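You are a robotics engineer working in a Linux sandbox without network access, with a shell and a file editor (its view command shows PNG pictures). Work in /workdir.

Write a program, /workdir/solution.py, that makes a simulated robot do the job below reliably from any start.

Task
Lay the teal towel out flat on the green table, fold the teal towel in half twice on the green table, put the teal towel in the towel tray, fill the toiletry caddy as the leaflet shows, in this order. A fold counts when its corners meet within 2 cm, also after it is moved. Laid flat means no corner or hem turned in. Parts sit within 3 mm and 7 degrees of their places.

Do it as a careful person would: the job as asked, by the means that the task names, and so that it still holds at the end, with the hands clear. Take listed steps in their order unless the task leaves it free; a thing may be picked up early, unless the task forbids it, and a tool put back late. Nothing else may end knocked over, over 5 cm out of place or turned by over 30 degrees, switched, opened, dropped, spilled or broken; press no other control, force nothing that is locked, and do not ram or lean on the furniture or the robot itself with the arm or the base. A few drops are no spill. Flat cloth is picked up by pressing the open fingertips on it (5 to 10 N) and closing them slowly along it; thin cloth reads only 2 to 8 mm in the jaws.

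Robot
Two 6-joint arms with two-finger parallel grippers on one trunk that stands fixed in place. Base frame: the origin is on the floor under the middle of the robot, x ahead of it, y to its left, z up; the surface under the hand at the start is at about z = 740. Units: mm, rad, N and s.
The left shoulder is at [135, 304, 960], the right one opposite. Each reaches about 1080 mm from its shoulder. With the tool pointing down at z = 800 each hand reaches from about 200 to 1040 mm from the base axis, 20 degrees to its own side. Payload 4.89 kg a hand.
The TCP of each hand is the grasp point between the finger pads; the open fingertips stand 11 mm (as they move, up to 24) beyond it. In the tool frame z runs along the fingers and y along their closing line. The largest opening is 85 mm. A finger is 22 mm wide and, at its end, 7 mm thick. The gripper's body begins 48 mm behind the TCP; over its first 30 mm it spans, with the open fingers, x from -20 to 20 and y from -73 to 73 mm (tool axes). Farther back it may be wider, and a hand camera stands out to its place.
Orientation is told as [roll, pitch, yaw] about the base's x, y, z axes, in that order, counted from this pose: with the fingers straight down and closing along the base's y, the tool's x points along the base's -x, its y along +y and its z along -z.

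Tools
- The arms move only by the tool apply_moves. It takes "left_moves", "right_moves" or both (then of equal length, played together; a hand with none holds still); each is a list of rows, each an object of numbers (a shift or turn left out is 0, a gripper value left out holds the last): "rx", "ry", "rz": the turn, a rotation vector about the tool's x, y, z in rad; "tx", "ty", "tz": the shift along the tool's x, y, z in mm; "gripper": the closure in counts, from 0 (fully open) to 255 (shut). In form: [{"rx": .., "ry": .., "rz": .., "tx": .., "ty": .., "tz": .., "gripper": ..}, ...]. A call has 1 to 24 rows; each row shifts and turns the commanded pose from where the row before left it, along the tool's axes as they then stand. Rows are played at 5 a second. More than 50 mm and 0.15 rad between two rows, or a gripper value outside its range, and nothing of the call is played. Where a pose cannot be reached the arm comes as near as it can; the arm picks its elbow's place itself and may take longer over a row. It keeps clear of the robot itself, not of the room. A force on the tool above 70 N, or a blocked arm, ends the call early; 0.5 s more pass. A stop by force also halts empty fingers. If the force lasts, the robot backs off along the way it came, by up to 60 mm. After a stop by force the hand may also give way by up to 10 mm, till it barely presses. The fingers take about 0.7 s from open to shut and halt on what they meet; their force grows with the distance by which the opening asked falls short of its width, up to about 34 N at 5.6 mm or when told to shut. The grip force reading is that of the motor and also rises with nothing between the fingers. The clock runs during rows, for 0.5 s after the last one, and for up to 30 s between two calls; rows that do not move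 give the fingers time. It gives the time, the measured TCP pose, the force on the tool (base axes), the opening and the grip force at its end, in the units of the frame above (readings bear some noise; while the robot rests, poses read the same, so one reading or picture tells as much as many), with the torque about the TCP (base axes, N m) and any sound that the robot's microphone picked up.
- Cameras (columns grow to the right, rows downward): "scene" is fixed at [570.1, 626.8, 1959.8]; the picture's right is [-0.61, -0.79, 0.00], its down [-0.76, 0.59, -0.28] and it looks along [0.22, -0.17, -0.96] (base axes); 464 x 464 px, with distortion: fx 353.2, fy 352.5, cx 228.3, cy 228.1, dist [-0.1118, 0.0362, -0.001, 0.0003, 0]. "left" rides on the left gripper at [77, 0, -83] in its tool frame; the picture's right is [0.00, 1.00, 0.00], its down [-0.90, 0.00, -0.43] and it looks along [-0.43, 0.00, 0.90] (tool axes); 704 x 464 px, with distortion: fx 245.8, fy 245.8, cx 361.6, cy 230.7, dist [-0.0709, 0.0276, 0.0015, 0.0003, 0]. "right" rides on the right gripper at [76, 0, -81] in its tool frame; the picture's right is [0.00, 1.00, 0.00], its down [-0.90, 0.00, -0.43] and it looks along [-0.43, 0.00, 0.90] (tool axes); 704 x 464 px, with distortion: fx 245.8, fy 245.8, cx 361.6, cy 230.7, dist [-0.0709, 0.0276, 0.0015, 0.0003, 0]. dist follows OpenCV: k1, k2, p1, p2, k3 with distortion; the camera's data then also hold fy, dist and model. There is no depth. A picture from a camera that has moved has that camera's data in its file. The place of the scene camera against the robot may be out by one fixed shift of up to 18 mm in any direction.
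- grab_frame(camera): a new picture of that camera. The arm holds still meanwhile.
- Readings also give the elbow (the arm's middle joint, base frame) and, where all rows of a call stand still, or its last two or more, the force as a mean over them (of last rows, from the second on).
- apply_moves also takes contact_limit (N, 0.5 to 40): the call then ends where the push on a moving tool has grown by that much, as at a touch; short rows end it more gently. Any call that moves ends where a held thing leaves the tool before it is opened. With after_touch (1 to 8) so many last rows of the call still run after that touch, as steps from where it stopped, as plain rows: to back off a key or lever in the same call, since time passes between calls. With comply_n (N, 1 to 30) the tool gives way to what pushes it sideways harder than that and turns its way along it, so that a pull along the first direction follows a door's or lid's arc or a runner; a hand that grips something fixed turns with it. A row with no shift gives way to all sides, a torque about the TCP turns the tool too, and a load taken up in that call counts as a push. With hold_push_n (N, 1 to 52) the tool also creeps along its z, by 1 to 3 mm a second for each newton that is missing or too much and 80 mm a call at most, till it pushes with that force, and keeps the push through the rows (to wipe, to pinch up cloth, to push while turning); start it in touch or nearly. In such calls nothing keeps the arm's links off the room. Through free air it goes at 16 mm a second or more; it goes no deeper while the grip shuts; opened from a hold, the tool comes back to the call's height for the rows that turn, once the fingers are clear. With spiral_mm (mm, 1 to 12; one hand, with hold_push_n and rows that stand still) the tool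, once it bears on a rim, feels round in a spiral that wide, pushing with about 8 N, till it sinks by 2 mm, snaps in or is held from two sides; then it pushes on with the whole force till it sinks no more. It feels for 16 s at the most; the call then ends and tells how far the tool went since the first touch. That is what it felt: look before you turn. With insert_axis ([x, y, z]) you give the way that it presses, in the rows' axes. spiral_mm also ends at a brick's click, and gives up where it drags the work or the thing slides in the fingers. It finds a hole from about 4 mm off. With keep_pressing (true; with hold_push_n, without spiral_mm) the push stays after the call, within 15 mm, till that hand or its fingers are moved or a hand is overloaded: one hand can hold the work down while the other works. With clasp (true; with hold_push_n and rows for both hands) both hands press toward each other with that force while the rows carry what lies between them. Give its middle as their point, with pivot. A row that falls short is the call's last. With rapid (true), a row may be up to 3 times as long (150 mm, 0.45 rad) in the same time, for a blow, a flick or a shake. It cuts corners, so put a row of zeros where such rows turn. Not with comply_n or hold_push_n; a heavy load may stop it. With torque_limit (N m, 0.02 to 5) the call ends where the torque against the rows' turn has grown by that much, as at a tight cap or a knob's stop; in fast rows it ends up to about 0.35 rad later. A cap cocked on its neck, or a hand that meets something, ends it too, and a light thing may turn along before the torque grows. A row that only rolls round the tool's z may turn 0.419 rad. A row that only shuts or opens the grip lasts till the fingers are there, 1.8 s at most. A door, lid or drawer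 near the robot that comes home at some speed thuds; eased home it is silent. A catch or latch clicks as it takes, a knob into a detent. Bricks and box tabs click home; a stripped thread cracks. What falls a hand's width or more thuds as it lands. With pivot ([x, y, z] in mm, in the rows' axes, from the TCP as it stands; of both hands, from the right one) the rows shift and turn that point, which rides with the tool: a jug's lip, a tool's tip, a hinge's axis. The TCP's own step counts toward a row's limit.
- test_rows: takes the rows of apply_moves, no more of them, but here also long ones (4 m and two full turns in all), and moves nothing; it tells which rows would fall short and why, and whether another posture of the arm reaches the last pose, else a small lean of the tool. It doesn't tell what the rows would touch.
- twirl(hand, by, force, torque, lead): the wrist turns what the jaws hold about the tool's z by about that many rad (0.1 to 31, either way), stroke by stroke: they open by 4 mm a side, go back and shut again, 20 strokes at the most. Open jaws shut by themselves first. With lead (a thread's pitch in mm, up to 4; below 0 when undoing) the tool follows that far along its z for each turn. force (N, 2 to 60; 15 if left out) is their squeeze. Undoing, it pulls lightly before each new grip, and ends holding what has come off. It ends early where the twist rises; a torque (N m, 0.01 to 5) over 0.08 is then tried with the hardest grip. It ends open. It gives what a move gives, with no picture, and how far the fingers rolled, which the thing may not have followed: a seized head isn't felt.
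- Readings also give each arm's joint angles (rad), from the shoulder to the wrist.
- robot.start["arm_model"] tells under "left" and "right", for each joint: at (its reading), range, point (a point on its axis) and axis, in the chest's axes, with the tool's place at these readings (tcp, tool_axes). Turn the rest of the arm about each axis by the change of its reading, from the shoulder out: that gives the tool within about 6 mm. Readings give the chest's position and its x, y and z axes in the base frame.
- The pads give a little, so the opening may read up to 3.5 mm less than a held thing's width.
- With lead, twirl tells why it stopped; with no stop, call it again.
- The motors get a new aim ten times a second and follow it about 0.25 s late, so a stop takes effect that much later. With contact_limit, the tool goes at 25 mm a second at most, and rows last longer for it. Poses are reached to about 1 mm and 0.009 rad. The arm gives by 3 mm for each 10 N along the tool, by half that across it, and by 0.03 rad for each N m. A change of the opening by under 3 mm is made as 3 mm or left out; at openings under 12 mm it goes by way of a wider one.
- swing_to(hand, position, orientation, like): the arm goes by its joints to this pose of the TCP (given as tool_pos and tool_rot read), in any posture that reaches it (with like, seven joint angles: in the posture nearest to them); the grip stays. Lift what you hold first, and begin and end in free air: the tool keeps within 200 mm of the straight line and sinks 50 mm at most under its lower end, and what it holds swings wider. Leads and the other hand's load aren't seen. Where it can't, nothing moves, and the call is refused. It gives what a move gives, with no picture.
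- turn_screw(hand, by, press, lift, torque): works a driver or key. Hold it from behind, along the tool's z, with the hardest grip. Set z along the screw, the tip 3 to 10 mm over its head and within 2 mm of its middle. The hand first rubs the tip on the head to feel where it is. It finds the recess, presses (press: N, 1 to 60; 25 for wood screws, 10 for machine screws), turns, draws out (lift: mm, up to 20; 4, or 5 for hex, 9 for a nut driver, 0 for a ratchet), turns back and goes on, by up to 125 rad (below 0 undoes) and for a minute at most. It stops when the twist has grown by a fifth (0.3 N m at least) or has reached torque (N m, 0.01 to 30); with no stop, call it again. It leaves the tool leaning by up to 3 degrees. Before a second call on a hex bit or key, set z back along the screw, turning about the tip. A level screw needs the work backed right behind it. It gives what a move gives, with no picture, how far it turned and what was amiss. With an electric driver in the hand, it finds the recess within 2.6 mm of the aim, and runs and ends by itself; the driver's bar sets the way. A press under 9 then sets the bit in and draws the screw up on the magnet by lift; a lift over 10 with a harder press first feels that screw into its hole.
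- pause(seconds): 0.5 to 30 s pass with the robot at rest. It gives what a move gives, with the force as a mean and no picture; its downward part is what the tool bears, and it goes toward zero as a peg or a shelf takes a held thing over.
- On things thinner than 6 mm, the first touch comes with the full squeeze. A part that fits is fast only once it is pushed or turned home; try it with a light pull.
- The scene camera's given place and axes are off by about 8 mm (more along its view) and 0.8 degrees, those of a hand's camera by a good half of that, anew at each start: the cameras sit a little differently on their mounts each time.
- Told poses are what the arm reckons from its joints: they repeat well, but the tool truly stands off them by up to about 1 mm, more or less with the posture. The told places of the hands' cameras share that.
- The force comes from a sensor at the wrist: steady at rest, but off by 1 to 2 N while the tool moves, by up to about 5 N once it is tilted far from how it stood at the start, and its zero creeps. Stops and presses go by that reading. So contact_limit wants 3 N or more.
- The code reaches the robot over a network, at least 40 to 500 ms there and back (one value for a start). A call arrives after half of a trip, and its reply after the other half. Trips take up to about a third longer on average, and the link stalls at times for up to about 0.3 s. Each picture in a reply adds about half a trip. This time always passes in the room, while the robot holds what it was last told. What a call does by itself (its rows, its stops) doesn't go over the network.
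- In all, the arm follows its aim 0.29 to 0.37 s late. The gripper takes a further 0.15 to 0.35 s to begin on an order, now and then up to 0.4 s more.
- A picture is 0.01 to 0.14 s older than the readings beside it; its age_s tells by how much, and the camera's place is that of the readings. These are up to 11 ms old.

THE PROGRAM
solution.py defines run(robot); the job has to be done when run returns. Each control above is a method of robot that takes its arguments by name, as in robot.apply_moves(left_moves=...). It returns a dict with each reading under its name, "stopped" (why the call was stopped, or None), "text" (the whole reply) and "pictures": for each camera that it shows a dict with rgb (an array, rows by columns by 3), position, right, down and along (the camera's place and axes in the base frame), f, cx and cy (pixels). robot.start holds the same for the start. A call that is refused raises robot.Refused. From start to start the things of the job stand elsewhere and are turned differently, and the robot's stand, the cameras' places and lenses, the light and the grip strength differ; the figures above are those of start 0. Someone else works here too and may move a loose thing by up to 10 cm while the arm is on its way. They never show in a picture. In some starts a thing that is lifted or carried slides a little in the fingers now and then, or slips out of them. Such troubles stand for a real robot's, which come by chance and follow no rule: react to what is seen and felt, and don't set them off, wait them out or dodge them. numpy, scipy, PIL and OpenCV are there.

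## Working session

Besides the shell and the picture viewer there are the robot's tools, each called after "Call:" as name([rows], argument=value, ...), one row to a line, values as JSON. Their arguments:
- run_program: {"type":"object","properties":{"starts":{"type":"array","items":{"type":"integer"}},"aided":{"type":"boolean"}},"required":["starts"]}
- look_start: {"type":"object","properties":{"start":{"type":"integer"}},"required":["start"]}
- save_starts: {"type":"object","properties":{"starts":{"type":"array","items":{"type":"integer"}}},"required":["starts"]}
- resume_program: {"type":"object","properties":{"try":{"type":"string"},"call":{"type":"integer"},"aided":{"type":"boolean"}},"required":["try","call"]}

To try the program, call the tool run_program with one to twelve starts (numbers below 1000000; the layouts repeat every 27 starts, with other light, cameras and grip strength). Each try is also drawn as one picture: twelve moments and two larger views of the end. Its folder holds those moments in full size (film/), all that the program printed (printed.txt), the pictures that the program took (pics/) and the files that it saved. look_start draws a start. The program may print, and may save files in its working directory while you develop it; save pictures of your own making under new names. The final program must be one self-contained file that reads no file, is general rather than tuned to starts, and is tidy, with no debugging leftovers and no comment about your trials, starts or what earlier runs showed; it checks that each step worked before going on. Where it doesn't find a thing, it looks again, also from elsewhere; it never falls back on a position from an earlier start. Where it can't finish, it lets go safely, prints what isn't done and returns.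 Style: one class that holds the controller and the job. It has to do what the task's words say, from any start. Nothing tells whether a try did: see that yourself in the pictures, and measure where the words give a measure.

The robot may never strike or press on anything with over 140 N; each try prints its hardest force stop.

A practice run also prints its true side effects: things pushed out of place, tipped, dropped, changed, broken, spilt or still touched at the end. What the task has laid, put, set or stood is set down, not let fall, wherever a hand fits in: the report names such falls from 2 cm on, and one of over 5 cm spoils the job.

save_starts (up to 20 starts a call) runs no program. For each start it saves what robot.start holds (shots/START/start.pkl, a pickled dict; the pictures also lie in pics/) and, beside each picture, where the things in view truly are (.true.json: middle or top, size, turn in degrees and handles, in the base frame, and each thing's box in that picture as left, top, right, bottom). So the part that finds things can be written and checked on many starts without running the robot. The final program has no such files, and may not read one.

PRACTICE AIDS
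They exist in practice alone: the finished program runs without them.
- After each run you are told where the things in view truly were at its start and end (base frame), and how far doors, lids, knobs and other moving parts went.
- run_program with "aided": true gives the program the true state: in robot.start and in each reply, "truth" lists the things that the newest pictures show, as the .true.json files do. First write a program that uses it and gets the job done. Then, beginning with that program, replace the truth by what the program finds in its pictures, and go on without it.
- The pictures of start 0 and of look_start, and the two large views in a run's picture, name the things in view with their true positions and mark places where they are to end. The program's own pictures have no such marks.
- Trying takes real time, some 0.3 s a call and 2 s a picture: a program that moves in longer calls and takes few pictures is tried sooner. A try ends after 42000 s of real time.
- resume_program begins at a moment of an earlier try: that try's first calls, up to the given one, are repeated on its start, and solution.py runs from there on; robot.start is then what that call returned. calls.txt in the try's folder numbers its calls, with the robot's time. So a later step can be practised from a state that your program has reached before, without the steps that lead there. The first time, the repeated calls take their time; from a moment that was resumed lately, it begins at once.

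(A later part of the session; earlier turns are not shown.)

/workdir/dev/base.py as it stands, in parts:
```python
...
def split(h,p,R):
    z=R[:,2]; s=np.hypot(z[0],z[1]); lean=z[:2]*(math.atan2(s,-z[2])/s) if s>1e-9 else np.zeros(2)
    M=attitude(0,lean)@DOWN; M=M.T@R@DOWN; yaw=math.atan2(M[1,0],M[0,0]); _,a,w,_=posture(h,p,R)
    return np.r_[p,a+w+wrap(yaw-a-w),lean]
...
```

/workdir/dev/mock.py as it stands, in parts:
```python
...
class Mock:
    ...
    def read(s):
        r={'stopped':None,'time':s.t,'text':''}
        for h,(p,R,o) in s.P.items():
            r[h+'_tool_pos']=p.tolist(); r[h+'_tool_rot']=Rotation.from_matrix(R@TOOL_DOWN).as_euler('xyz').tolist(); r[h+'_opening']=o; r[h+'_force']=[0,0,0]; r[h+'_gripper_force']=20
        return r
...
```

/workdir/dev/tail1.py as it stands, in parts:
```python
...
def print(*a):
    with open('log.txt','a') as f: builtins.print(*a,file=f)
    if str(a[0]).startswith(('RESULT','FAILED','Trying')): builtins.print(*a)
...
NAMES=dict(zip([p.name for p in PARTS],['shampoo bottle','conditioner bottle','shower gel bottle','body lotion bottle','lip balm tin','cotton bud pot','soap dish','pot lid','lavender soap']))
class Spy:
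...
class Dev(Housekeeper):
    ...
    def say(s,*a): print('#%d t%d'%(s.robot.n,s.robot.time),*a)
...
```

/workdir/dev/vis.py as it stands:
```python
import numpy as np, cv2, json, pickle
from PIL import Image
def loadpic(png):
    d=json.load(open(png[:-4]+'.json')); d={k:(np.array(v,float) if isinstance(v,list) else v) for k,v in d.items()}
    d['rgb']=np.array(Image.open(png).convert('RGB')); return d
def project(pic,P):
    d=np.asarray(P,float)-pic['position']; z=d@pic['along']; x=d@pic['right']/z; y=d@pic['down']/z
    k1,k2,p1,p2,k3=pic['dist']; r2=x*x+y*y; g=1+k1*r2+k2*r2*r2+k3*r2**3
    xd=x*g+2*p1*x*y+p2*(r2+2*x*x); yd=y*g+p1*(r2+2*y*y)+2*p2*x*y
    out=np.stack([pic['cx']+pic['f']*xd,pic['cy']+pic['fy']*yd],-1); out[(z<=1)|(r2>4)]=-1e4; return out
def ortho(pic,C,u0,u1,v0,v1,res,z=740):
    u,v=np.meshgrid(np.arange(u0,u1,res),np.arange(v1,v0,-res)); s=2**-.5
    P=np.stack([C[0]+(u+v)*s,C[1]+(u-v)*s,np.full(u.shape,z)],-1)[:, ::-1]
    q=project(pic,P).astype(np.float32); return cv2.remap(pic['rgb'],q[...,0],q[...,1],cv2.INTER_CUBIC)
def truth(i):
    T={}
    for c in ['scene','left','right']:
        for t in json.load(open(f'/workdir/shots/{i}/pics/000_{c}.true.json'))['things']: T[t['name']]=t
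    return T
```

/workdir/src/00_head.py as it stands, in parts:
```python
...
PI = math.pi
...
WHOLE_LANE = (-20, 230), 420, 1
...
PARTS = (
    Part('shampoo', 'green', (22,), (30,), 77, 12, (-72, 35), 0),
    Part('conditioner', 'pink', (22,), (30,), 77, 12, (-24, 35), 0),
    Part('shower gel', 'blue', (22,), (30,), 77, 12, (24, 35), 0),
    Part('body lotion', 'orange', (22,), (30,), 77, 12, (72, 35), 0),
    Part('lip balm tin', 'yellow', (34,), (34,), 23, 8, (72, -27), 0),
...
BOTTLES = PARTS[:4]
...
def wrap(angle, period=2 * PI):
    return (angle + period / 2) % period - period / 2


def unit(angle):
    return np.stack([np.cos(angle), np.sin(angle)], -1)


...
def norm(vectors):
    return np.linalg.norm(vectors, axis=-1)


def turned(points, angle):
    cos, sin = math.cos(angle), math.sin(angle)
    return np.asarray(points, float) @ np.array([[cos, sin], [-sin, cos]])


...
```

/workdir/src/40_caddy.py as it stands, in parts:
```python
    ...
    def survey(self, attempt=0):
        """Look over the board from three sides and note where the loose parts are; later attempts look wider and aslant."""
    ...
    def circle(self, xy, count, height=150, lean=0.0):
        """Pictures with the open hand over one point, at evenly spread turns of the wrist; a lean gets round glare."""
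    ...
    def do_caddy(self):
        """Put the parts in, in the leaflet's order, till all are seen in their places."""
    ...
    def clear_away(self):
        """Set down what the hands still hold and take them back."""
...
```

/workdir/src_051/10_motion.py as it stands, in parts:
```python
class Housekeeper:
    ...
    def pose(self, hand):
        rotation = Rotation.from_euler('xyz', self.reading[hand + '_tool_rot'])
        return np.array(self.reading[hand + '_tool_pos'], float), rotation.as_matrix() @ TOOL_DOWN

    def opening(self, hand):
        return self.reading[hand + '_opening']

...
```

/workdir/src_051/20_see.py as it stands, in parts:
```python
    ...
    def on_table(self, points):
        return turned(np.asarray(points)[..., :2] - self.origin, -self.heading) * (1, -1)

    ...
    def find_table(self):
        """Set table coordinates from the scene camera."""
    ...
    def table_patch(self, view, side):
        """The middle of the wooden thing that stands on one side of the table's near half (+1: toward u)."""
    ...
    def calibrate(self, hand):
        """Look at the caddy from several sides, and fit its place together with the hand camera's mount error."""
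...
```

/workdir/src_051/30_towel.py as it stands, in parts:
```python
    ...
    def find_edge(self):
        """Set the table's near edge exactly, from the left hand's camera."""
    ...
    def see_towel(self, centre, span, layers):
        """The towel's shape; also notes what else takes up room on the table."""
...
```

```bash
cd /workdir; cat src/40_caddy.py src/90_run.py; cat dev/r8.py dev/build.sh
```

```text
    # ------------------------------------------------------------ finding toiletries

    def find_part(self, views, part, centre, half, in_caddy=False):
        """A loose part's top as x, y, z, yaw and whether it lies on its side; None if it is not in the views."""
        pitch = 2.0 if half > 60 else 1.0
        cells = grid(centre, half, pitch)
        free = (self.on_table(cells)[..., 1] > 0) & (self.on_table(cells)[..., 1] < 520)
        for other in self.seated:
            free &= norm(cells - self.place_of(other)) > other.top[0] / 2 + 8
        over_caddy = outside(turned(cells - self.caddy[:2], -self.caddy[3]), CADDY_SIZE) < 0
        bases = [(self.table_z + BOARD_HEIGHT, ~over_caddy), (self.table_z, ~over_caddy)]
        bases += [(self.caddy[2], over_caddy), (self.caddy[2] - POCKET_DEPTH, over_caddy)] * in_caddy
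        shapes = [(part.height, part.top, False)] + [(BOTTLE_WIDTH / 2, (BOTTLE_BODY, BOTTLE_WIDTH), True)] * (part in BOTTLES)
        best = .15, None
        for (base, region), (height, size, lying) in itertools.product(bases, shapes):
            score, yaws = match(self.part_area(views, part, raised(cells, base + height), lying), size, pitch)
            score *= free & region
            for _ in range(2):
                cell = np.unravel_index(score.argmax(), score.shape)
                if score[cell] < best[0]:
                    break
                guess = np.r_[cells[cell], base + height, yaws[cell]]
                fitted, agreement = fit_outline(views, flat_model(*outline(size)), guess, (4, 4, .15, .1), (pitch + .7, 1.5, 1),
                                                far_side=not lying)
                merit = score[cell] * agreement / (1 + ((fitted[2] - guess[2]) / 4) ** 2)
                if agreement > .4 and merit > best[0]:
                    best = merit, (np.r_[fitted[:2], guess[2], fitted[3]], lying)
                score[norm(cells - cells[cell]) < 25] = 0
        return best[1]

    @staticmethod
    def part_area(views, part, points, lying):
        """How much a level grid of points looks like the top of a part; views in which glare whitens them count less."""
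        pitch = points[0, 1, 0] - points[0, 0, 0]
        if part in BOTTLES and not lying:
            shoulder = cv2.GaussianBlur(share(views, [part.colour], points - 20 * UP), (0, 0), 10 / pitch)
            return share(views, ['white'], points) * np.minimum(5 * shoulder, 1)
        area = share(views, [part.colour], points) / (1 - .9 * share(views, {'white'} - {part.colour}, points))
        if lying or part.colour == 'terracotta':
            area = cv2.morphologyEx(area, cv2.MORPH_CLOSE, cv2.getStructuringElement(cv2.MORPH_ELLIPSE, (int(36 / pitch) | 1,) * 2))
        return area

    def place_of(self, part):
        return self.caddy[:2] + turned(part.place, self.caddy[3])

    def seated_pose(self, part):
        return np.r_[self.place_of(part), self.caddy[2] - POCKET_DEPTH + part.seat + part.height, self.caddy[3]]

    def survey(self, attempt=0):
        """Look over the board from three sides and note where the loose parts are; later attempts look wider and aslant."""
        self.rise()
        views = [self.look_at(self.world(self.board + np.multiply(offset, 1 + attempt / 2)), 320, turn, .4 * (attempt % 2))
                 for offset, turn in (((0, -100), -1.2), ((0, -60), .3), ((-40, 0), 1.9), ((110, -20), 1.0))[:3 + (attempt > 0)]]
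        self.track_caddy(views)
        self.last_seen = {}
        for part in PARTS:
            found = part not in self.seated and self.find_part(views, part, self.world(self.board)[:2], 330 + 50 * attempt, attempt > 1)
            if found:
                self.last_seen[part] = found

    def rise(self, height=150):
        climb = self.table_z + height - self.pose('left')[0][2]
        if climb > 0:
            self.shift(['left'], climb * UP, rest=0)

    def circle(self, xy, count, height=150, lean=0.0):
        """Pictures with the open hand over one point, at evenly spread turns of the wrist; a lean gets round glare."""
        self.rise(height)
        position = raised(xy, self.table_z + height)
        first = math.copysign(PI - PI / count, posture('left', *self.pose('left'))[2])
        views = []
        for yaw in posture('left', position, TOOL_DOWN)[1] + np.linspace(first, -first, count):
            self.go(position - raised(200 * lean * unit(yaw), 0), attitude(yaw, lean * unit(yaw)), opening=85, rest=2)
            views.append(self.look())
        self.forget_moved(views)
        return views

    def forget_moved(self, views):
        """Forget the tall parts whose places are in view without them."""
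        for part, (at, _) in list(self.last_seen.items()):
            body = raised(grid(at[:2], 21, 3), at[2] - 20)
            if part in TALL and share(views, PALETTE, body).mean() > .8 and share(views, [part.colour], body).mean() < .03:
                del self.last_seen[part]

    def inspect(self, part):
        """Find a part and look at it from all round; gives its pose, whether it lies, and the views."""
        for attempt in range(5):
            if part not in self.last_seen:
                self.survey(attempt)
            if part not in self.last_seen:
                continue
            pose, _ = self.last_seen.pop(part)
            views = self.circle(pose[:2], 4 if part in BOTTLES else 3, lean=.25 * (attempt % 2))
            found = self.find_part(views, part, pose[:2], 50, attempt > 1)
            if found:
                self.last_seen[part] = found
                if norm(found[0][:2] - pose[:2]) < 15:
                    return (*found, views)
        raise RuntimeError(f'the {part.name} was not found')

    @staticmethod
    def with_lean(part, pose, views):
        """A standing part's pose together with its lean; it may stand half on the board."""
        upright = np.r_[pose, 0, 0]
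        fitted, agreement = fit_outline(views, top_model(part), upright, (4, 4, 4, .1, .4, .4), (3, 2, 1.5, 1), far_side=True)
        leans = part not in BOTTLES and agreement > .7 and norm(fitted[4:]) > .15 and abs(fitted[2] - pose[2]) > 2.5
        return fitted if leans else upright

    @staticmethod
    def label_facing(part, pose, views):
        """The bearing of the pale label on a standing bottle."""
        around = np.radians(np.arange(360))
        heights = pose[2] - part.height + np.r_[24:42:2, 12:18:2, 48:54:2]
        surface = raised(np.tile(pose[:2] + BOTTLE_WIDTH / 2 * unit(around), (len(heights), 1, 1)), heights[:, None])
        pale, weights = [], []
        for view in views:
            tint = sample(view, view['tint'], surface)[..., :2]
            pale.append(norm(tint[:9].mean(0) - tint[9:].mean(0)))
            weights.append(np.maximum(np.cos(around - bearing(view['position'] - pose[:3])) - .45, 1e-3) ** 2 * np.isfinite(pale[-1]))
        pale = (np.nan_to_num(pale) * weights).sum(0) / (np.sum(weights, 0) + 1e-9)
        beyond = np.abs(wrap(around[:, None] - around)) - LABEL_HALF_ANGLE
        return around[(-np.sign(beyond) * (np.exp(-(beyond / .15) ** 2) + .1) @ pale).argmax()]

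    # ------------------------------------------------------------ handling toiletries

    def gaps(self, part, points):
        """For each thing on the board other than a part: its top, and how far points lie beside it."""
        things = [(self.caddy, CADDY_SIZE)] + [(self.seated_pose(other), other.foot or other.top) for other in self.seated]
        things += [(at + (0, 0, 15, 0), (90, 30)) if lying else (at, other.foot or other.top)
                   for other, (at, lying) in self.last_seen.items() if other is not part]
        return [(at[2], outside(turned(points - at[:2], -at[3]), size)) for at, size in things]

    def gap_to_others(self, part, points, height):
        """The least gap between points and the things other than a part that reach over a height."""
        return min([gap.min() for top, gap in self.gaps(part, points) if top > height] + [200])

    def free_place(self, part):
        """A clear place on the near part of the table, to stand a part on."""
        places = [(u, v) for u in range(-140, 0, 20) for v in (100, 150)]
        return self.world(max(places, key=lambda place: min(
            self.room(np.array(place)), self.gap_to_others(part, self.world([place])[:, :2], 0), 100) - place[1] / 10))[:2]

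    def choose_yaws(self, part, pose, facing):
        """The room for the fingers, the tool's yaw for taking a part, and its yaw against the caddy for setting it down."""
        fingers = np.array([(x, y * (part.top[0] / 2 + 15)) for x in (-11, 0, 11) for y in (-1, 1)])
        plans = []
        for pick in (pose[3] + np.array([PI / 2, -PI / 2]) if len(part.top) == 2 else np.arange(0, 2 * PI, PI / 12)):
            room = min(self.gap_to_others(part, pose[:2] + turned(fingers, pick), pose[2] - part.hold - 3), 12)
            if facing is None:
                puts = [PI / 2, -PI / 2] + [PI / 2 - .3, PI / 2 + .3] * (len(part.top) == 1)
            else:
                puts = [pick - facing - PI / 2]
            for put in puts:
                if self.can_turn_to(pose[:2], pick) and self.can_turn_to(self.place_of(part), self.caddy[3] + put):
                    plans.append((room - abs(wrap(put - PI / 2)) - .2 * abs(wrap(self.caddy[3] + put - pick)), room, pick, put))
        return max(plans)[1:]

    def settle(self, point, axes, drop):
        """Bring the point that lies a drop below the TCP to a place, as nearly as the arm can."""
        for _ in range(3):
            self.go(point - drop * axes[:, 2], axes, step=20, rest=2)
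            position, now = self.pose('left')
            if norm((point - position - drop * now[:, 2])[:2]) < .35:
                break

    def take(self, part, pose, yaw):
        """Grip a standing part by its top; False if it has moved meanwhile or is not held."""
        axes, width = attitude(yaw, pose[4:]), part.top[0]
        self.go(raised(pose[:2], self.pose('left')[0][2]), axes, opening=width + 14, rest=0)
        self.settle(pose[:3] - 14 * axes[:, 2], axes, fingertip(width))
        views = [self.look()]
        self.forget_moved(views)
        again, agreement = fit_outline(views, top_model(part), pose, (4, 4, .1, .1, .001, .001), (2, 1.2), far_side=True)
        if agreement < .35 or norm(again[:2] - pose[:2]) > 2.5:
            return False
        if not self.shift(['left'], (14 + part.hold) * axes[:, 2], step=5, contact_limit=6):
            return False
        self.set_fingers(['left'], width - 5)
        return self.holds(width)

    def holds(self, width):
        return width - 4 < self.opening('left') < width + 3 and self.reading['left_gripper_force'] > 5

    def release(self, width):
        self.set_fingers(['left'], min(width + 9, 85))
        self.shift(['left'], -22 * self.pose('left')[1][:, 2], step=8, rest=0)

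    def bring(self, part, drop, xy, yaw):
        """Carry a held part to a point, round the tall things and low over the others; False if it is lost on the way."""
        start, goal = (coordinates('left', *pose)[:4] for pose in (self.pose('left'), (raised(xy, 900), attitude(yaw))))
        along = np.linspace(0, 1, math.ceil(max(norm(goal[:2] - start[:2]) / 16, abs(goal[3] - start[3]) / .14)) + 2)[:, None]
        ways = start[:2] + along * (goal - start)[:2] + np.sin(PI * along) * grid(0, 120, 30).reshape(-1, 1, 2)
        yaws = start[3] + along * (goal - start)[3]
        body = np.vstack([raised(outline((part.foot or part.top)[::-1], 16)[0], 0),
                          [(x, side * (part.top[0] / 2 + out), part.height - part.hold + up)
                           for x in (-11, 11) for side in (-1, 1) for out, up in ((9, 0), (30, 25))]])
        points = ways[:, :, None] + body[:, :1] * unit(yaws) + body[:, 1:2] * unit(yaws + PI / 2)
        floor = self.table_z + (OVER_LOW_PARTS if TALL <= {part, *self.seated, *self.last_seen} else OVER_ALL_PARTS)
        feet = np.max([np.where(gap < 9, top + 10 - body[:, 2], 0).max(2) for top, gap in self.gaps(part, points)], 0)
        feet = ndimage.maximum_filter1d(np.maximum(feet, floor), 3)
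        astray = np.maximum(outside(self.on_table(ways) - (-240, 240), (480, 360)), 0)
        best = (norm(np.gradient(ways, axis=1)) * (feet - floor + 12 + astray)).sum(1).argmin()
        stations = [{'left': (raised(point, foot + drop), attitude(turn))} for point, foot, turn in zip(ways[best], feet[best], yaws[:, 0])]
        return self.move(stations[0], step=15) and self.move(*stations, step=25, rest=2) and self.holds(part.top[0])

    def seat(self, part, axes, drop, offset):
        """Lower a held part into its place; True if it went all the way.

        Feeling round shakes the caddy, so it is kept for a part that a straight push does not bring in.
        """
        floor = self.caddy[2] - POCKET_DEPTH + part.seat

        def short():
            return self.pose('left')[0][2] - drop - floor > 3

        self.settle(raised(self.place_of(part), floor + 16) - offset * axes[:, 0], axes, drop)
        self.shift(['left'], -18 * UP, step=2, contact_limit=4)
        for search in ({}, {'spiral_mm': 3}):
            if short() and self.holds(part.top[0]):
                self.play({'left': [{}] * 5}, hold_push_n=8, **search)
        return not short()

    def nudge(self, part, pose):
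        """Slide a low part to where the fingers have more room beside it, without pushing it off the board."""
        rim = pose[:2] + turned(outline(part.top)[0], pose[3])
        on_board = pose[2] > self.table_z + part.height + BOARD_HEIGHT / 2

        def merit(offset):
            gaps = [self.gap_to_others(part, rim + way * offset, 0) for way in (.3, .6, 1)]
            overhang = on_board * max(self.room(self.on_table(rim + offset)).max(), 0)
            return 3 * min(*gaps, 0) + min(gaps[-1], 25) + self.choose_yaws(part, pose + np.r_[offset, 0, 0], None)[0] - 3 * overhang

        offset = max((length * unit(way) for length in (25, 40) for way in np.arange(0, 2 * PI, PI / 12)), key=merit)
        self.slide(self.on_table(pose), self.on_table(pose[:2] + offset) - self.on_table(pose), 8)
        self.last_seen[part] = pose + np.r_[offset, 0, 0], False

    def put_in(self, part, attempt):
        """One try at moving a part to its place in the caddy; what does not go in is stood on the table."""
        pose, lying, views = self.inspect(part)
        if lying:
            return self.stand_up(part, pose, views)
        room, pick, put = self.choose_yaws(part, pose, self.label_facing(part, pose, views) if part in BOTTLES else None)
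        if part.height < 25 and (room < 1.5 and attempt % 3 < 2 or attempt == 4):
            return self.nudge(part, pose)
        pose, width = self.with_lean(part, pose, views), part.top[0]
        del self.last_seen[part]
        if not self.take(part, pose, pick):
            return self.release(width + 7)
        offset, _, drop = (pose[:3] - self.pose('left')[0]) @ attitude(pick, pose[4:]) + (0, 0, part.height)
        for aside in ((0, 0), (0, -30)):
            if (self.holds(width) and self.bring(part, drop, self.place_of(part) + turned(aside, self.caddy[3]), self.caddy[3] + put)
                    and self.track_caddy([self.look(load=part)]) and self.bring(part, drop, self.place_of(part), self.caddy[3] + put)
                    and self.seat(part, attitude(self.caddy[3] + put), drop, offset)):
                self.seated.add(part)
                return self.release(width)
        place = self.free_place(part)
        if self.holds(width) and self.bring(part, drop, place, pick):
            self.set_down(place, attitude(pick), drop * UP)
            self.last_seen[part] = np.r_[place, self.table_z + part.height, pose[3]], False
        else:
            self.last_seen = {}
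        self.release(width + 7)

    def set_down(self, xy, axes, over_foot):
        """Stand the held part on the table below it; over_foot leads from its foot to the TCP."""
        self.go(raised(xy, self.table_z + 14) + over_foot, axes, step=25)
        self.shift(['left'], -20 * UP, step=2, contact_limit=3.5)

    def stand_up(self, part, pose, views):
        """Take a lying bottle across its body and stand it on the table, the hand level and beyond the table's edge."""
        del self.last_seen[part]
        ends = [grid(pose[:2] + side * (BOTTLE_BODY / 2 + 8) * unit(pose[3]), 5, 1) for side in (1, -1)]
        cap = pose[3] + PI * np.argmax([share(views, ['white'], raised(end, pose[2] + 5)).mean() for end in ends])
        cap += next(aside for aside in (0, .1, -.1, .2, -.2, .3, -.3) if self.can_turn_to(pose[:2], cap + aside + PI))
        axes = attitude(cap + PI, -.15 * unit(cap))
        middle = pose[:3] + raised(8 * unit(cap), 0)
        self.go(middle - 110 * axes[:, 2], axes, opening=56, rest=0)
        self.go(middle - 50 * axes[:, 2], axes)
        if self.go(middle - 14 * axes[:, 2], axes, step=5, contact_limit=6):
            self.set_fingers(['left'], BOTTLE_WIDTH - 5)
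            self.rise(170)
        if not self.holds(BOTTLE_WIDTH):
            return self.release(47)
        place, toward = self.free_place(part), self.heading - PI / 2
        self.go(raised(place, self.table_z + 170), attitude(toward + PI), step=30, rest=0)
        axes = attitude(toward + PI, (PI / 2 - .15) * unit(toward))
        over_foot = (BOTTLE_BODY / 2 + 8) * UP - 14 * axes[:, 2]
        self.go(raised(place, self.table_z + 110) + over_foot, axes, step=25, rest=0)
        self.set_down(place, axes, over_foot)
        self.release(47)
        self.move({'left': (raised(place - 60 * unit(toward), self.table_z + 130), axes)},
                  {'left': (raised(place, self.table_z + 170), attitude(toward + PI))}, step=25, rest=0)
        self.last_seen[part] = np.r_[place, self.table_z + part.height, 0], False

    # ------------------------------------------------------------ the caddy's part of the job

    def find_seated(self, part, views):
        """The x, y, z, yaw of a part's top if it is to be seen in its place, else None."""
        expected = self.seated_pose(part)
        fitted, agreement = fit_outline(views, flat_model(*outline(part.top)), expected, (4, 4, 1, .1), (2, 1.2), far_side=True)
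        if agreement < .3 or norm(fitted[:2] - expected[:2]) > 4 or abs(fitted[2] - expected[2]) > 5:
            return None
        return np.r_[fitted[:2], expected[2], fitted[3]]

    def face_label(self, part):
        """Look at a seated bottle's label and turn the bottle till it faces the caddy's front."""
        for _ in range(4):
            views = self.circle(self.place_of(part), 4)
            self.track_caddy(views)
            pose = self.find_seated(part, views)
            askew = 0 if pose is None else wrap(self.caddy[3] - PI / 2 - self.label_facing(part, pose, views))
            if abs(askew) < .06:
                return
            askew = np.clip(askew, -.8, .8)
            yaw = self.caddy[3] + PI / 2
            yaw += PI * (not all(self.can_turn_to(pose[:2], yaw + turn) for turn in np.linspace(-askew, askew, 5) / 2))
            if self.take(part, np.r_[pose, 0, 0], yaw - askew / 2):
                self.go(self.pose('left')[0] + 2 * UP, attitude(yaw + askew / 2), rest=2)
                self.shift(['left'], -2 * UP)
            self.release(part.top[0])

    def misplaced(self):
        """The parts that are not to be seen in their places; the pot is judged by its lid, the dish by its soap."""
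        views = self.circle(self.caddy[:2], 4, 190)
        self.track_caddy(views)
        return {part for part in self.seated if self.find_seated(part, views) is None
                and not any(other.place == part.place and other.seat > part.seat for other in self.seated)}

    def do_caddy(self):
        """Put the parts in, in the leaflet's order, till all are seen in their places."""
        self.park('right')
        self.survey()
        for _ in range(3):
            for part in (part for part in PARTS if part not in self.seated):
                for attempt in range(8):
                    if part not in self.seated:
                        self.put_in(part, attempt)
                if part not in self.seated:
                    raise RuntimeError(f'the {part.name} did not go into its place')
                if part in BOTTLES:
                    self.face_label(part)
            self.seated -= self.misplaced()
            if len(self.seated) == len(PARTS):
                return
        raise RuntimeError('not all toiletries are in their places')

    # ------------------------------------------------------------ the whole job

    def get_bearings(self):
        self.board = self.table_patch(self.find_table(), -1)
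        self.calibrate('right')
        self.park('right')
        self.calibrate('left')
        self.find_edge()
        self.survey()

    def clear_away(self):
        """Set down what the hands still hold and take them back."""
        if self.heading is not None and any(map(self.has_cloth, HANDS)):
            self.put_down()
        elif self.reading['left_gripper_force'] > 5 and self.opening('left') < 62:
            self.shift(['left'], (self.table_z - self.pose('left')[0][2]) * UP, step=5, contact_limit=4)
            self.release(self.opening('left'))
        for hand in HANDS:
            self.park(hand)

    def work(self):
        steps = [('finding the table and the caddy', self.get_bearings),
                 ('laying out, folding and putting away the towel', self.do_towel),
                 ('filling the caddy', self.do_caddy)]
        try:
            while steps:
                steps[0][1]()
                steps.pop(0)
        except (RuntimeError, ValueError, self.robot.Refused) as failure:
            print(f'Stopped: {failure}. Not done:', '; '.join(name for name, _ in steps))
        self.clear_away()


def run(robot):
    Housekeeper(robot).work()
def run(robot):
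    k=DevT(Spy(robot)); k.robot.watch=False
    k.board = k.table_patch(k.find_table(), -1); k.calibrate('left'); k.survey()
    for part in (PARTS[0],PARTS[4]):
        for attempt in range(4):
            if part not in k.seated: k.put_in(part,attempt)
    real=k.label_facing; n=[0]
    def lf(*a):
        n[0]+=1; return real(*a)+.3*(n[0]==1)
    k.label_facing=lf; k.face_label(PARTS[0])
    k.misplaced(); k.clear_away()
#!/bin/bash
cd /workdir; cat src/[0-8]*.py dev/tail1.py dev/tail2.py dev/$1.py > solution.py; python3 -m py_compile solution.py; python3 -m pyflakes solution.py 2>/dev/null
```

```bash
cd /workdir; cat dev/tail1.py dev/tail2.py dev/r7.py; cat dev/mock.py; cat /tmp/ed.py
```

```text
# ======================= dev harness
import builtins
def print(*a):
    with open('log.txt','a') as f: builtins.print(*a,file=f)
    if str(a[0]).startswith(('RESULT','FAILED','Trying')): builtins.print(*a)
np.set_printoptions(precision=1,suppress=True,linewidth=200)
NAMES=dict(zip([p.name for p in PARTS],['shampoo bottle','conditioner bottle','shower gel bottle','body lotion bottle','lip balm tin','cotton bud pot','soap dish','pot lid','lavender soap']))
class Spy:
    def __init__(s,r): s.r=r; s.start=r.start; s.truth={t['name']:t for t in r.start.get('truth') or []}; s.Refused=r.Refused; s.n=0; s.pics=0; s.was={}; s.watch=True; s.hard=''; s.time=0
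    def __getattr__(s,name):
        def call(**kw):
            r=getattr(s.r,name)(**kw); s.n+=1; s.time=r.get('time',s.time)
            for t in r.get('truth') or []:
                s.truth[t['name']]=t
                if s.watch and t['name']!='teal towel' and ('centre' in t or 'top' in t):
                    t=dict(t,centre=t.get('centre',t.get('top')))
                    o=s.was.setdefault(t['name'],t)
                    if norm(np.subtract(t['centre'],o['centre']))>3: print('RESULT MOVED #%d'%s.n,t['name'],np.subtract(t['centre'],o['centre']).round().tolist()); s.was[t['name']]=t
            if 'left_tool_pos' in r:
                extra=[l for l in r['text'].split('chest axes')[-1].split('\n')[1:] if l and 'changed by as much' not in l and 'stops so far' not in l]
                extra+=[l for l in r['text'].split('\n') if 'out of reach' in l]
                hard=[l for l in extra if 'hardest press' in l]; extra=[l for l in extra if 'hardest press' not in l]
                if hard and hard[0]!=s.hard: s.hard=hard[0]; print('RESULT #%d'%s.n,hard[0])
                if extra or (r['stopped'] and not kw.get('contact_limit')): print('    #%d'%s.n,str(r['stopped'])[:70],'|',' | '.join(extra)[:260])
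            return r
        return call
_fit=fit_outline; LASTFIT=[None]
def fit_outline(*a,**k):
    r=_fit(*a,**k); LASTFIT[0]=r; return r
class Dev(Housekeeper):
    def T(s,n): return s.robot.truth.get(NAMES.get(n,n))
    def say(s,*a): print('#%d t%d'%(s.robot.n,s.robot.time),*a)
    def inspect(s,part):
        r=super().inspect(part); t=s.T(part.name)
        s.say('inspect',part.name,r[0],'lying' if r[1] else '', (np.r_[r[0][:2]-t['centre'][:2],r[0][2]-t['foot_top_z'][1]],t['yaw'],t['tilt']) if t else ''); return r
    def take(s,part,pose,yaw):
        r=super().take(part,pose,yaw); s.say(' take',r,'check',LASTFIT[0][0][:2]-pose[:2],'%.2f'%LASTFIT[0][1],'at',s.pose('left')[0]-pose[:3],'open',s.opening('left'),s.reading['left_gripper_force']); return r
    def settle(s,point,axes,drop):
        n=s.robot.n; super().settle(point,axes,drop); p,R=s.pose('left'); s.say('  settle',s.robot.n-n,point-p-drop*R[:,2])
    def track_caddy(s,views):
        old=s.caddy.copy(); r=super().track_caddy(views); s.say('  caddy',r,'%.2f'%LASTFIT[0][1],(s.caddy-old)*[1,1,1,57.3]); return r
    def seat(s,part,axes,drop,offset):
        r=super().seat(part,axes,drop,offset); p,R=s.pose('left')
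        s.say(' seat',r,'foot over caddy top %.1f'%(p[2]-drop-s.caddy[2]),'xy',(p+drop*R[:,2])[:2]-s.place_of(part),'F',s.reading['left_force'],'open',s.opening('left')); return r
    def report(s):
        c=s.T('toiletry caddy')
        if not c: return
        a=math.radians(c['yaw']); print('caddy',c['centre'],c['yaw'],c['tilt'])
        for p in PARTS:
            t=s.T(p.name); print('  %-15s'%p.name,turned(np.subtract(t['centre'][:2],c['centre'][:2]),-a)-p.place,t['foot_top_z'],'yaw',wrap(t['yaw']-c['yaw'],360),'tilt',t['tilt'])
def fmt(a): return '('+','.join('%d'%round(x) for x in np.ravel(a))+')'
class DevT(Dev):
    def tw(s,tag):
        t=s.T('teal towel')
        if not t: return s.say(tag)
        K=np.array(t['own_corners']); Q=np.c_[s.on_table(K),K[:,2]-740]
        s.say(tag,' '.join(fmt(q) for q in Q),'open',t['lies_open'],'top',int(t['top_z']-740))
        return Q
    def see_towel(s,*a,**k):
        if s.robot.time>s.limit and a[2]==1: raise RuntimeError('time')
        r=super().see_towel(*a,**k); s.save(); s.tw('SEE'); print('      area %.3f'%(r.area/295/410),'box',fmt(np.sort(cv2.minAreaRect(r.line.astype(np.float32))[1])),'room %d'%s.room(r.line).min(),' '.join(fmt(c.point)+'f%.0f'%c.flaw for c in r.corners)); return r
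    def corner_near(s,views,point,*a):
        try: r=super().corner_near(views,point,*a)
        finally: s.tw('NEAR '+fmt(point))
        print('      found',r[0].point,'f%.0f'%r[0].flaw); return r
    def pinch(s,poses,*a,**k):
        try: super().pinch(poses,*a,**k)
        finally: s.say('pinch',*[h[0]+fmt(s.tip(h))+' o%.1f'%s.opening(h) for h in poses],'|',*['x%d l%.2f'%(wrap(math.degrees(s.heading-bearing(p[1][:,0])),360),norm(p[1][:2,2])) for p in poses.values()])
    def carry(s,*st,**k):
        try: super().carry(*st,**k)
        finally:
            e={h:s.pose(h)[0]-st[-1][h][0] for h in st[-1]}
            s.tw(' carry '+' '.join(h[0]+fmt(s.tip(h))+(' OFF'+fmt(e[h]) if norm(e[h])>6 else '')+(' F%d'%norm(s.reading[h+'_force']) if norm(s.reading[h+'_force'])>6 else '') for h in st[0])+' |')
    def find_tail(s,*a):
        r=super().find_tail(*a); K=np.array(s.T('teal towel')['own_corners']); K=K[K[:,2].argmin()]
        s.tw('tailseen '+('None' if r is None else fmt(np.r_[s.on_table(r),r[2]-740])+' err'+fmt(np.r_[s.on_table(r)-s.on_table(K),r[2]-K[2]]))+' |'); return r
    def take_tail(s,*a):
        super().take_tail(*a); K=np.array(s.T('teal towel')['own_corners']); d=lambda h:np.sort(norm(np.c_[s.on_table(K),K[:,2]-740]-s.tip(h)))
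        s.say('tail r%s o%.1f'%(fmt(s.tip('right')),s.opening('right')),'R to corners',fmt(d('right')),'L',fmt(d('left')))
    def take_stack(s,*a):
        super().take_stack(*a); s.gap('lifted D%d'%a[1],2)
    def do_caddy(s):
        s.robot.watch=False; super().do_caddy()
    def calibrate(s,h):
        super().calibrate(h); s.say('cal',h,s.caddy*[1,1,1,57.3],s.mount[h]*[1,1,1,57.3,57.3,57.3],'%.2f'%LASTFIT[0][1])
    def save(s):
        import pickle,zlib
        open('state.bin','wb').write(zlib.compress(pickle.dumps({k:({PARTS.index(p):x for p,x in v.items()} if k=='last_seen' else v) for k,v in s.__dict__.items() if k in('mount','tints','table_z','origin','heading','board','caddy','last_seen')})))
    def load(s,blob):
        import pickle,zlib,base64
        s.__dict__.update(pickle.loads(zlib.decompress(base64.b64decode(blob)))); s.last_seen={PARTS[i]:x for i,x in s.last_seen.items()}
    def slide(s,*a):
        s.tw(' preslide'); super().slide(*a); s.tw(' slid')
    def lower_edge(s,*a):
        r=super().lower_edge(*a); s.say('  lower',r*[1,1,57.3]); return r
    def take_side(s,*a):
        r=super().take_side(*a); s.tw(' side inset %.0f l%s o%.1f'%(0,fmt(s.tip('left')),s.opening('left'))); return r
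    def label_facing(s,part,pose,views):
        r=super().label_facing(part,pose,views); t=s.T(part.name); s.say('  label err',t and '%.0f'%wrap(math.degrees(r)+90-t['yaw'],360)); return r
    def misplaced(s):
        r=super().misplaced(); print('RESULT misplaced',[p.name for p in r],'t%d'%s.robot.time); s.report(); return r
    def let_go(s,*a):
        super().let_go(*a); s.tw(' letgo')
    def flat_spot(s):
        r=super().flat_spot(); s.say('  flatspot',r*[1,1,57.3]); return r
    def fold_spot(s):
        r=super().fold_spot(); s.say('  foldspot',r*[1,1,57.3]); return r
    def find_tray(s):
        r=super().find_tray(); t=s.T('towel tray inside'); s.say('tray',r if r is None else r*[1,1,57.3],t and (s.on_table(np.array(t['top'])),wrap(math.degrees(s.heading)-t['yaw'],180))); return r
    def gap(s,tag,pairs):
        Q=s.tw(tag)
        if Q is None: return
        if pairs==1:
            m=min(([(0,1),(3,2)],[(0,3),(1,2)]),key=lambda m:sum(norm(Q[i,:2]-Q[j,:2]) for i,j in m))
            out=sorted((Q[i,0],(Q[i]-Q[j])[:2]*np.sign(Q[i,2]-Q[j,2])) for i,j in m)
            print('RESULT',tag,'top-bottom',[o[1].round() .tolist() for o in out])
        else:
            Q=Q[Q[:,2].argsort()]; print('RESULT',tag,'max %.0f'%max(norm(a[:2]-b[:2]) for a in Q for b in Q),' '.join(fmt(q-Q[0]) for q in Q[1:]))
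    def drape(s,*a):
        h=super().drape(*a); s.say('  drape',{n:np.round(c.cell_contents,1).tolist() for n,c in zip(h.__code__.co_freevars,h.__closure__) if n in('lead','width','roll')}); return h
    def is_flat(s,shape):
        r=super().is_flat(shape)
        if r: print('RESULT flat t%d'%s.robot.time)
        return r
    forced=0; late=False; limit=1e9
    def is_folded(s,shape,folds,slack):
        r=super().is_folded(shape,folds,slack); s.gap('fold%d%s %s box%s t%d'%(folds,'T'*int(slack>15),r,fmt(np.sort(cv2.minAreaRect(shape.line.astype(np.float32))[1])),s.robot.time),folds)
        if folds==2 and slack>15 and s.collect and s.last!=s.nput:
            s.last=s.nput; s.rec=[]; C=s.rectangle(shape)[0].point
            for i,w in enumerate((-.3,.25,.8,1.35,1.9)): s.look_from(np.r_[C-90*unit(w),80],np.r_[C,15],i==0)
            s.rise(190); s.dump('tray',C)
        if folds==2 and s.collect and slack<15: return super().is_folded(shape,folds,20)
        if folds==2 and s.forced and (slack>15)==s.late:
            s.forced-=1; r=False
        return r
    collect=False; last=0; nput=0; rec=[]
    def put_in_tray(s,*a):
        s.nput+=1; return super().put_in_tray(*a)
    def look_from(s,*a):
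        v=super().look_from(*a)
        if 'rgb' in v: s.rec.append({k:v[k] for k in('position','axes','dist','cx','cy','f','fy')}|{'told':v['told'][0]})
        return v
    def dump(s,kind,C):
        import pickle
        pickle.dump(dict(kind=kind,C=C,Q=s.tw(kind),views=s.rec,tint=s.tints['left'][1]),open('peek_%d.bin'%s.robot.n,'wb'))
    def loose_corners(s,shape):
        s.rec=[]; r=super().loose_corners(shape); s.dump('table',s.rectangle(shape)[2].point); return r
    def corner_gap(s,shape):
        r=super().corner_gap(shape); Q=s.tw('gap'); Q=Q[Q[:,2].argsort(),:2]; t=max(norm(p-p[:,None]).max() for p in (Q,Q+LAYER_CREEP))
        print('RESULT gap seen %.1f true %.0f'%(r,t)); return t-3 if s.collect else r
    def tauten(s,*a):
        b=s.span(); r=super().tauten(*a); s.tw(' tauten %.0f -> %.0f'%(b,r)); return r
    def nudge(s,part,pose):
        print('RESULT nudge',part.name); super().nudge(part,pose); s.say(' nudged by',s.last_seen[part][0]-pose)
    def face_label(s,part):
        n=s.robot.n; s.say('face',part.name); super().face_label(part)
        t,c=s.T(part.name),s.T('toiletry caddy')
        print(('RESULT ' if s.robot.n-n>12 else '')+'faced',part.name,s.robot.n-n,'yaw',wrap(t['yaw']-c['yaw'],360))
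    def setup(k):
        k.get_bearings()
        t=k.T('green table'); k.say('table',k.on_table(np.array(t['top'])),'%.2f'%math.degrees(k.heading),'z %.1f'%k.table_z)
        k.say('parts',len(k.last_seen))
def run(robot):
    k=DevT(Spy(robot)); k.limit=1300; k.setup()
    try:
        k.do_towel(); print('RESULT towel done t%d'%k.robot.time)
        k.do_caddy()
    except RuntimeError as e: print('FAILED',e)
    k.clear_away()
import sys,os; sys.path.insert(0,'/workdir'); sys.path.insert(0,'/workdir/dev'); os.chdir('/tmp')
import solution as S
from solution import *
import builtins; print=builtins.print
from vis import truth
import inspect as I
class Mock:
    Refused=Exception
    def __init__(s):
        s.P={'left':[np.array([450.,510,1090]),TOOL_DOWN.copy(),85],'right':[np.array([440.,-420,1070]),attitude(1.5),85]}; s.t=0; s.start=s.read(); s.seen=set()
    def read(s):
        r={'stopped':None,'time':s.t,'text':''}
        for h,(p,R,o) in s.P.items():
            r[h+'_tool_pos']=p.tolist(); r[h+'_tool_rot']=Rotation.from_matrix(R@TOOL_DOWN).as_euler('xyz').tolist(); r[h+'_opening']=o; r[h+'_force']=[0,0,0]; r[h+'_gripper_force']=20
        return r
    def apply_moves(s,**k):
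        for h in HANDS:
            for row in k.get(h+'_moves',[]):
                p,R,o=s.P[h]; t=np.array([row.get(a,0) for a in('tx','ty','tz')]); r=np.array([row.get(a,0) for a in('rx','ry','rz')])
                assert norm(t)<=50*(3 if k.get('rapid') else 1) and norm(r)<=.15,(t,r)
                p=p+R@t; R=R@Rotation.from_rotvec(r).as_matrix()
                if k.get('contact_limit') and p[2]+24*R[2,2]<742 and abs(R[2,2])>.7: p=p+(0,0,742-p[2]-24*R[2,2])
                if 'gripper' in row: assert 0<=row['gripper']<=255; o=max(85-row['gripper']/3,8)
                s.P[h]=[p,R,o]; st,_,w=posture(h,p,R)
                if st>817 or abs(w)>2.97 or st<160:
                    f=[(x.function,x.lineno) for x in I.stack() if x.filename.endswith('solution.py') and x.function not in('call','play','move','carry','go','shift')][:2]
                    if (h,str(f)) not in s.seen: s.seen.add((h,str(f))); print('   reach',h,int(st),round(w,2),f,K.on_table(p).round(),int(p[2]-740))
        s.t+=.2*max(len(v) for a,v in k.items() if a.endswith('moves'))+.8
        return s.read()
def rect(u,v,a,b): return trace(outside(MAP-(u+a/2,v+b/2),(a,b))<0)
for i in map(int,sys.argv[1:]):
    T=truth(i); K=k=getattr(S,'X',DevT)(Spy(Mock())); k.robot.truth=T; k.heading=PI/4; k.origin=np.array(T['green table']['top'][:2])-421*unit(-PI/4)
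    def box(t,size): return outside(turned(k.world(MAP)[...,:2]-t.get('top',t.get('centre'))[:2],-math.radians(t['yaw'])),size)<0
    taken=box(T['towel tray inside'],(240,300))|box(T['toiletries board'],(220,345))|box(T['toiletry caddy'],(200,122))|(MAP[...,1]>550)
    k.clearance=MAP_PITCH*(ndimage.distance_transform_edt(~taken)-ndimage.distance_transform_edt(taken)); c=T['toiletry caddy']; k.caddy=np.r_[c['centre'][:2],769,math.radians(c['yaw'])]
    k.last_seen={p:(np.r_[T[n]['centre'][:2],T[n]['foot_top_z'][1],math.radians(T[n]['yaw'])],False) for p,n in zip(PARTS,NAMES.values())}
    k.look=lambda c='left':None
    fs=k.flat_spot(); fo=k.fold_spot(); print(i,'flat',fs*[1,1,57.3],'fold',fo*[1,1,57.3])
    k.look=lambda c='left',load=None:{'position':k.pose(c)[0]+k.pose(c)[1]@(77,0,-83),'tint':None}
    S.share=lambda v,c,p:(norm(p[...,:2]-p[0,len(p[0])//2,:2])<15).astype(float)
    real_trace=S.trace
    def fake_trace(m):
        if I.stack()[1].function!='take_flap': return real_trace(m)
        return Shape(None,[Corner(k.tip('right')[:2]+(60,-265),unit(1.0),3)],1)
    S.trace=fake_trace
    for h in ('right','left'):
        c=T['toiletry caddy']; k.look_at(k.world((-330,270)),330,PI/2,hand=h)
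        for turn,lean in ((2.5,0),(.5,0),(.5,.5),(-1.3,.5),(-1.7,0)): k.look_at(np.r_[c['centre'][:2],769],210,turn,lean,h)
        k.park(h)
    def near(views,point,within,layers=1):
        if within==30: s=rect(point[0],point[1]-203,295,203); return k.rectangle(s)[1],s
        s=rect(point[0]-200,point[1],200,100); return k.rectangle(s)[2],s
    k.corner_near=near
    t=T['towel tray inside']; k.find_tray=lambda:np.r_[k.overview(np.array((300,210)),380) and k.on_table(np.array(t['top'])),math.radians(wrap(45-t['yaw'],180))]
    def srect(sp,a,b): return trace(outside(turned(MAP-placed(sp,(a/2,b/2)),-sp[2]),(a,b))<0)
    k.overview(np.array((-20,230)))
    S.sample=lambda v,t,c:np.zeros(c.shape); S.lowest_tips=lambda m,p:[p[len(p)//2,len(p)//2]-(0,0,60)]
    k.open_out(rect(-80,125,200,150),0); k.withdraw(); k.overview(np.array((-20,230)))
    s=srect(fs,295,410); e=k.free_end(s); k.spread(k.take_end(*e)); k.withdraw(); k.overview(np.array((-20,230)))
    print('   lane',k.lane_edge(100),k.lane_edge(215),'room',k.room(s.line).min().round(),k.room(srect(fo,295,205).line).min().round()); assert k.is_flat(s); k.is_folded(s,2,6+10*np.True_); k.is_folded(s,1,6)
    b=k.fold_across(e); k.withdraw(); k.overview(b,330)
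    b=k.fold_along(srect(fo,295,205)); k.withdraw(); k.overview(b,260)
    k.corner_gap(rect(b[0]-102,b[1]-74,205,147))
    k.overview(k.put_in_tray(rect(b[0]-102,b[1]-74,205,147)),300)
    k.collect=True; tr=k.find_tray(); k.is_folded(rect(tr[0]-97,tr[1]-120,147,205),2,16)
    k.pinch({'left':outward('left',k.world((0,200)))}); k.go(*outward('left',k.world((-80,200),640))); k.put_down()
    c=T['toiletry caddy']; k.caddy=np.r_[c['centre'][:2],769,math.radians(c['yaw'])]; k.holds=lambda w:True
    k.park('right'); k.circle(k.world((-480,150))[:2],4)
    for a in np.arange(0,6.28,.8):
        k.last_seen[PARTS[0]]=0; k.stand_up(PARTS[0],np.r_[k.world((-485,45),15),a],[])
    print('   time',int(k.robot.time)); S.trace=real_trace
import re
def sub(f,a,b,n=1):
    p='/workdir/src/'+f; s=open(p).read(); assert s.count(a)>=1,(f,a); open(p,'w').write(s.replace(a,b) if n==0 else s.replace(a,b,n))
def between(f,a,z,b):
    p='/workdir/src/'+f; s=open(p).read(); i=s.index(a); j=s.index(z,i) if z else len(s); open(p,'w').write(s[:i]+b+s[j:])
```

```bash
cd /workdir; cat > dev/r9.py <<'E'
class X(DevT):
    def put_in(s,part,attempt):
        if attempt: print('RESULT retry',part.name,attempt,'#%d'%s.robot.n)
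        return super().put_in(part,attempt)
    def bring(s,part,*a):
        r=super().bring(part,*a); s.say(' bring',r)
        if not r: print('RESULT bring failed',part.name,'#%d'%s.robot.n,str(s.reading['stopped'])[:40],s.opening('left'))
        return r
    def track_caddy(s,views):
        r=super().track_caddy(views)
        if not r: print('RESULT track failed #%d'%s.robot.n)
        return r
    def report(s):
        super().report(); c=s.T('toiletry caddy'); a=math.radians(c['yaw'])
        print('RESULT off %.1f'%max(norm(turned(np.subtract(s.T(p.name)['centre'][:2],c['centre'][:2]),-a)-p.place) for p in PARTS),
              'yaw %.0f'%max(abs(wrap(s.T(p.name)['yaw']-c['yaw'],360)) for p in BOTTLES),'tilt',max(s.T(p.name)['tilt'] for p in PARTS))
def run(robot):
    k=X(Spy(robot)); k.robot.watch=False
    k.board = k.table_patch(k.find_table(), -1); k.calibrate('left'); k.find_edge(); k.see_towel(*WHOLE_LANE)
    try: k.do_caddy()
    except RuntimeError as e: print('FAILED',e)
    k.clear_away()
E
bash dev/build.sh r9; cat > dev/mock2.py <<'E'
exec(open('/workdir/dev/mock.py').read().split('def rect')[0])
for i in map(int,sys.argv[1:]):
    T=truth(i); K=k=getattr(S,'X',DevT)(Spy(Mock())); k.robot.truth=T; k.heading=PI/4; k.origin=np.array(T['green table']['top'][:2])-421*unit(-PI/4)
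    c=T['toiletry caddy']; k.caddy=np.r_[c['centre'][:2],769,math.radians(c['yaw'])]; k.board=k.on_table(np.array(T['toiletries board'].get('top',T['toiletries board'].get('centre'))))
    seen={p:(np.r_[T[n]['centre'][:2],T[n]['foot_top_z'][1],math.radians(T[n]['yaw'])],False) for p,n in zip(PARTS,NAMES.values())}
    k.look=lambda c='left',load=None:{'position':k.pose(c)[0]+k.pose(c)[1]@(77,0,-83),'tint':None}
    S.share=lambda v,c,p:np.ones(p.shape[:2])
    S.fit_outline=lambda v,m,g,*a,**kw:(np.array(g,float),.6); S.LASTFIT[0]=(np.zeros(6),1)
    k.find_part=lambda v,p,*a:seen[p]; k.label_facing=lambda p,pose,v:k.caddy[3]-PI/2 if p in k.seated else pose[3]-PI/2
    k.holds=lambda w:True
    k.survey(1); k.survey(2); k.survey(3); k.circle(seen[PARTS[8]][0][:2],3,lean=.25)
    k.do_caddy(); print(i,'time',int(k.robot.time))
E
python3 dev/mock2.py 0 2 5 12 13 20 22 2>&1 | grep -v RESULT | cut -c1-170 | tail -50
```

```text
0 time 467
2 time 492
5 time 475
12 time 493
13 time 472
20 time 540
22 time 478
```

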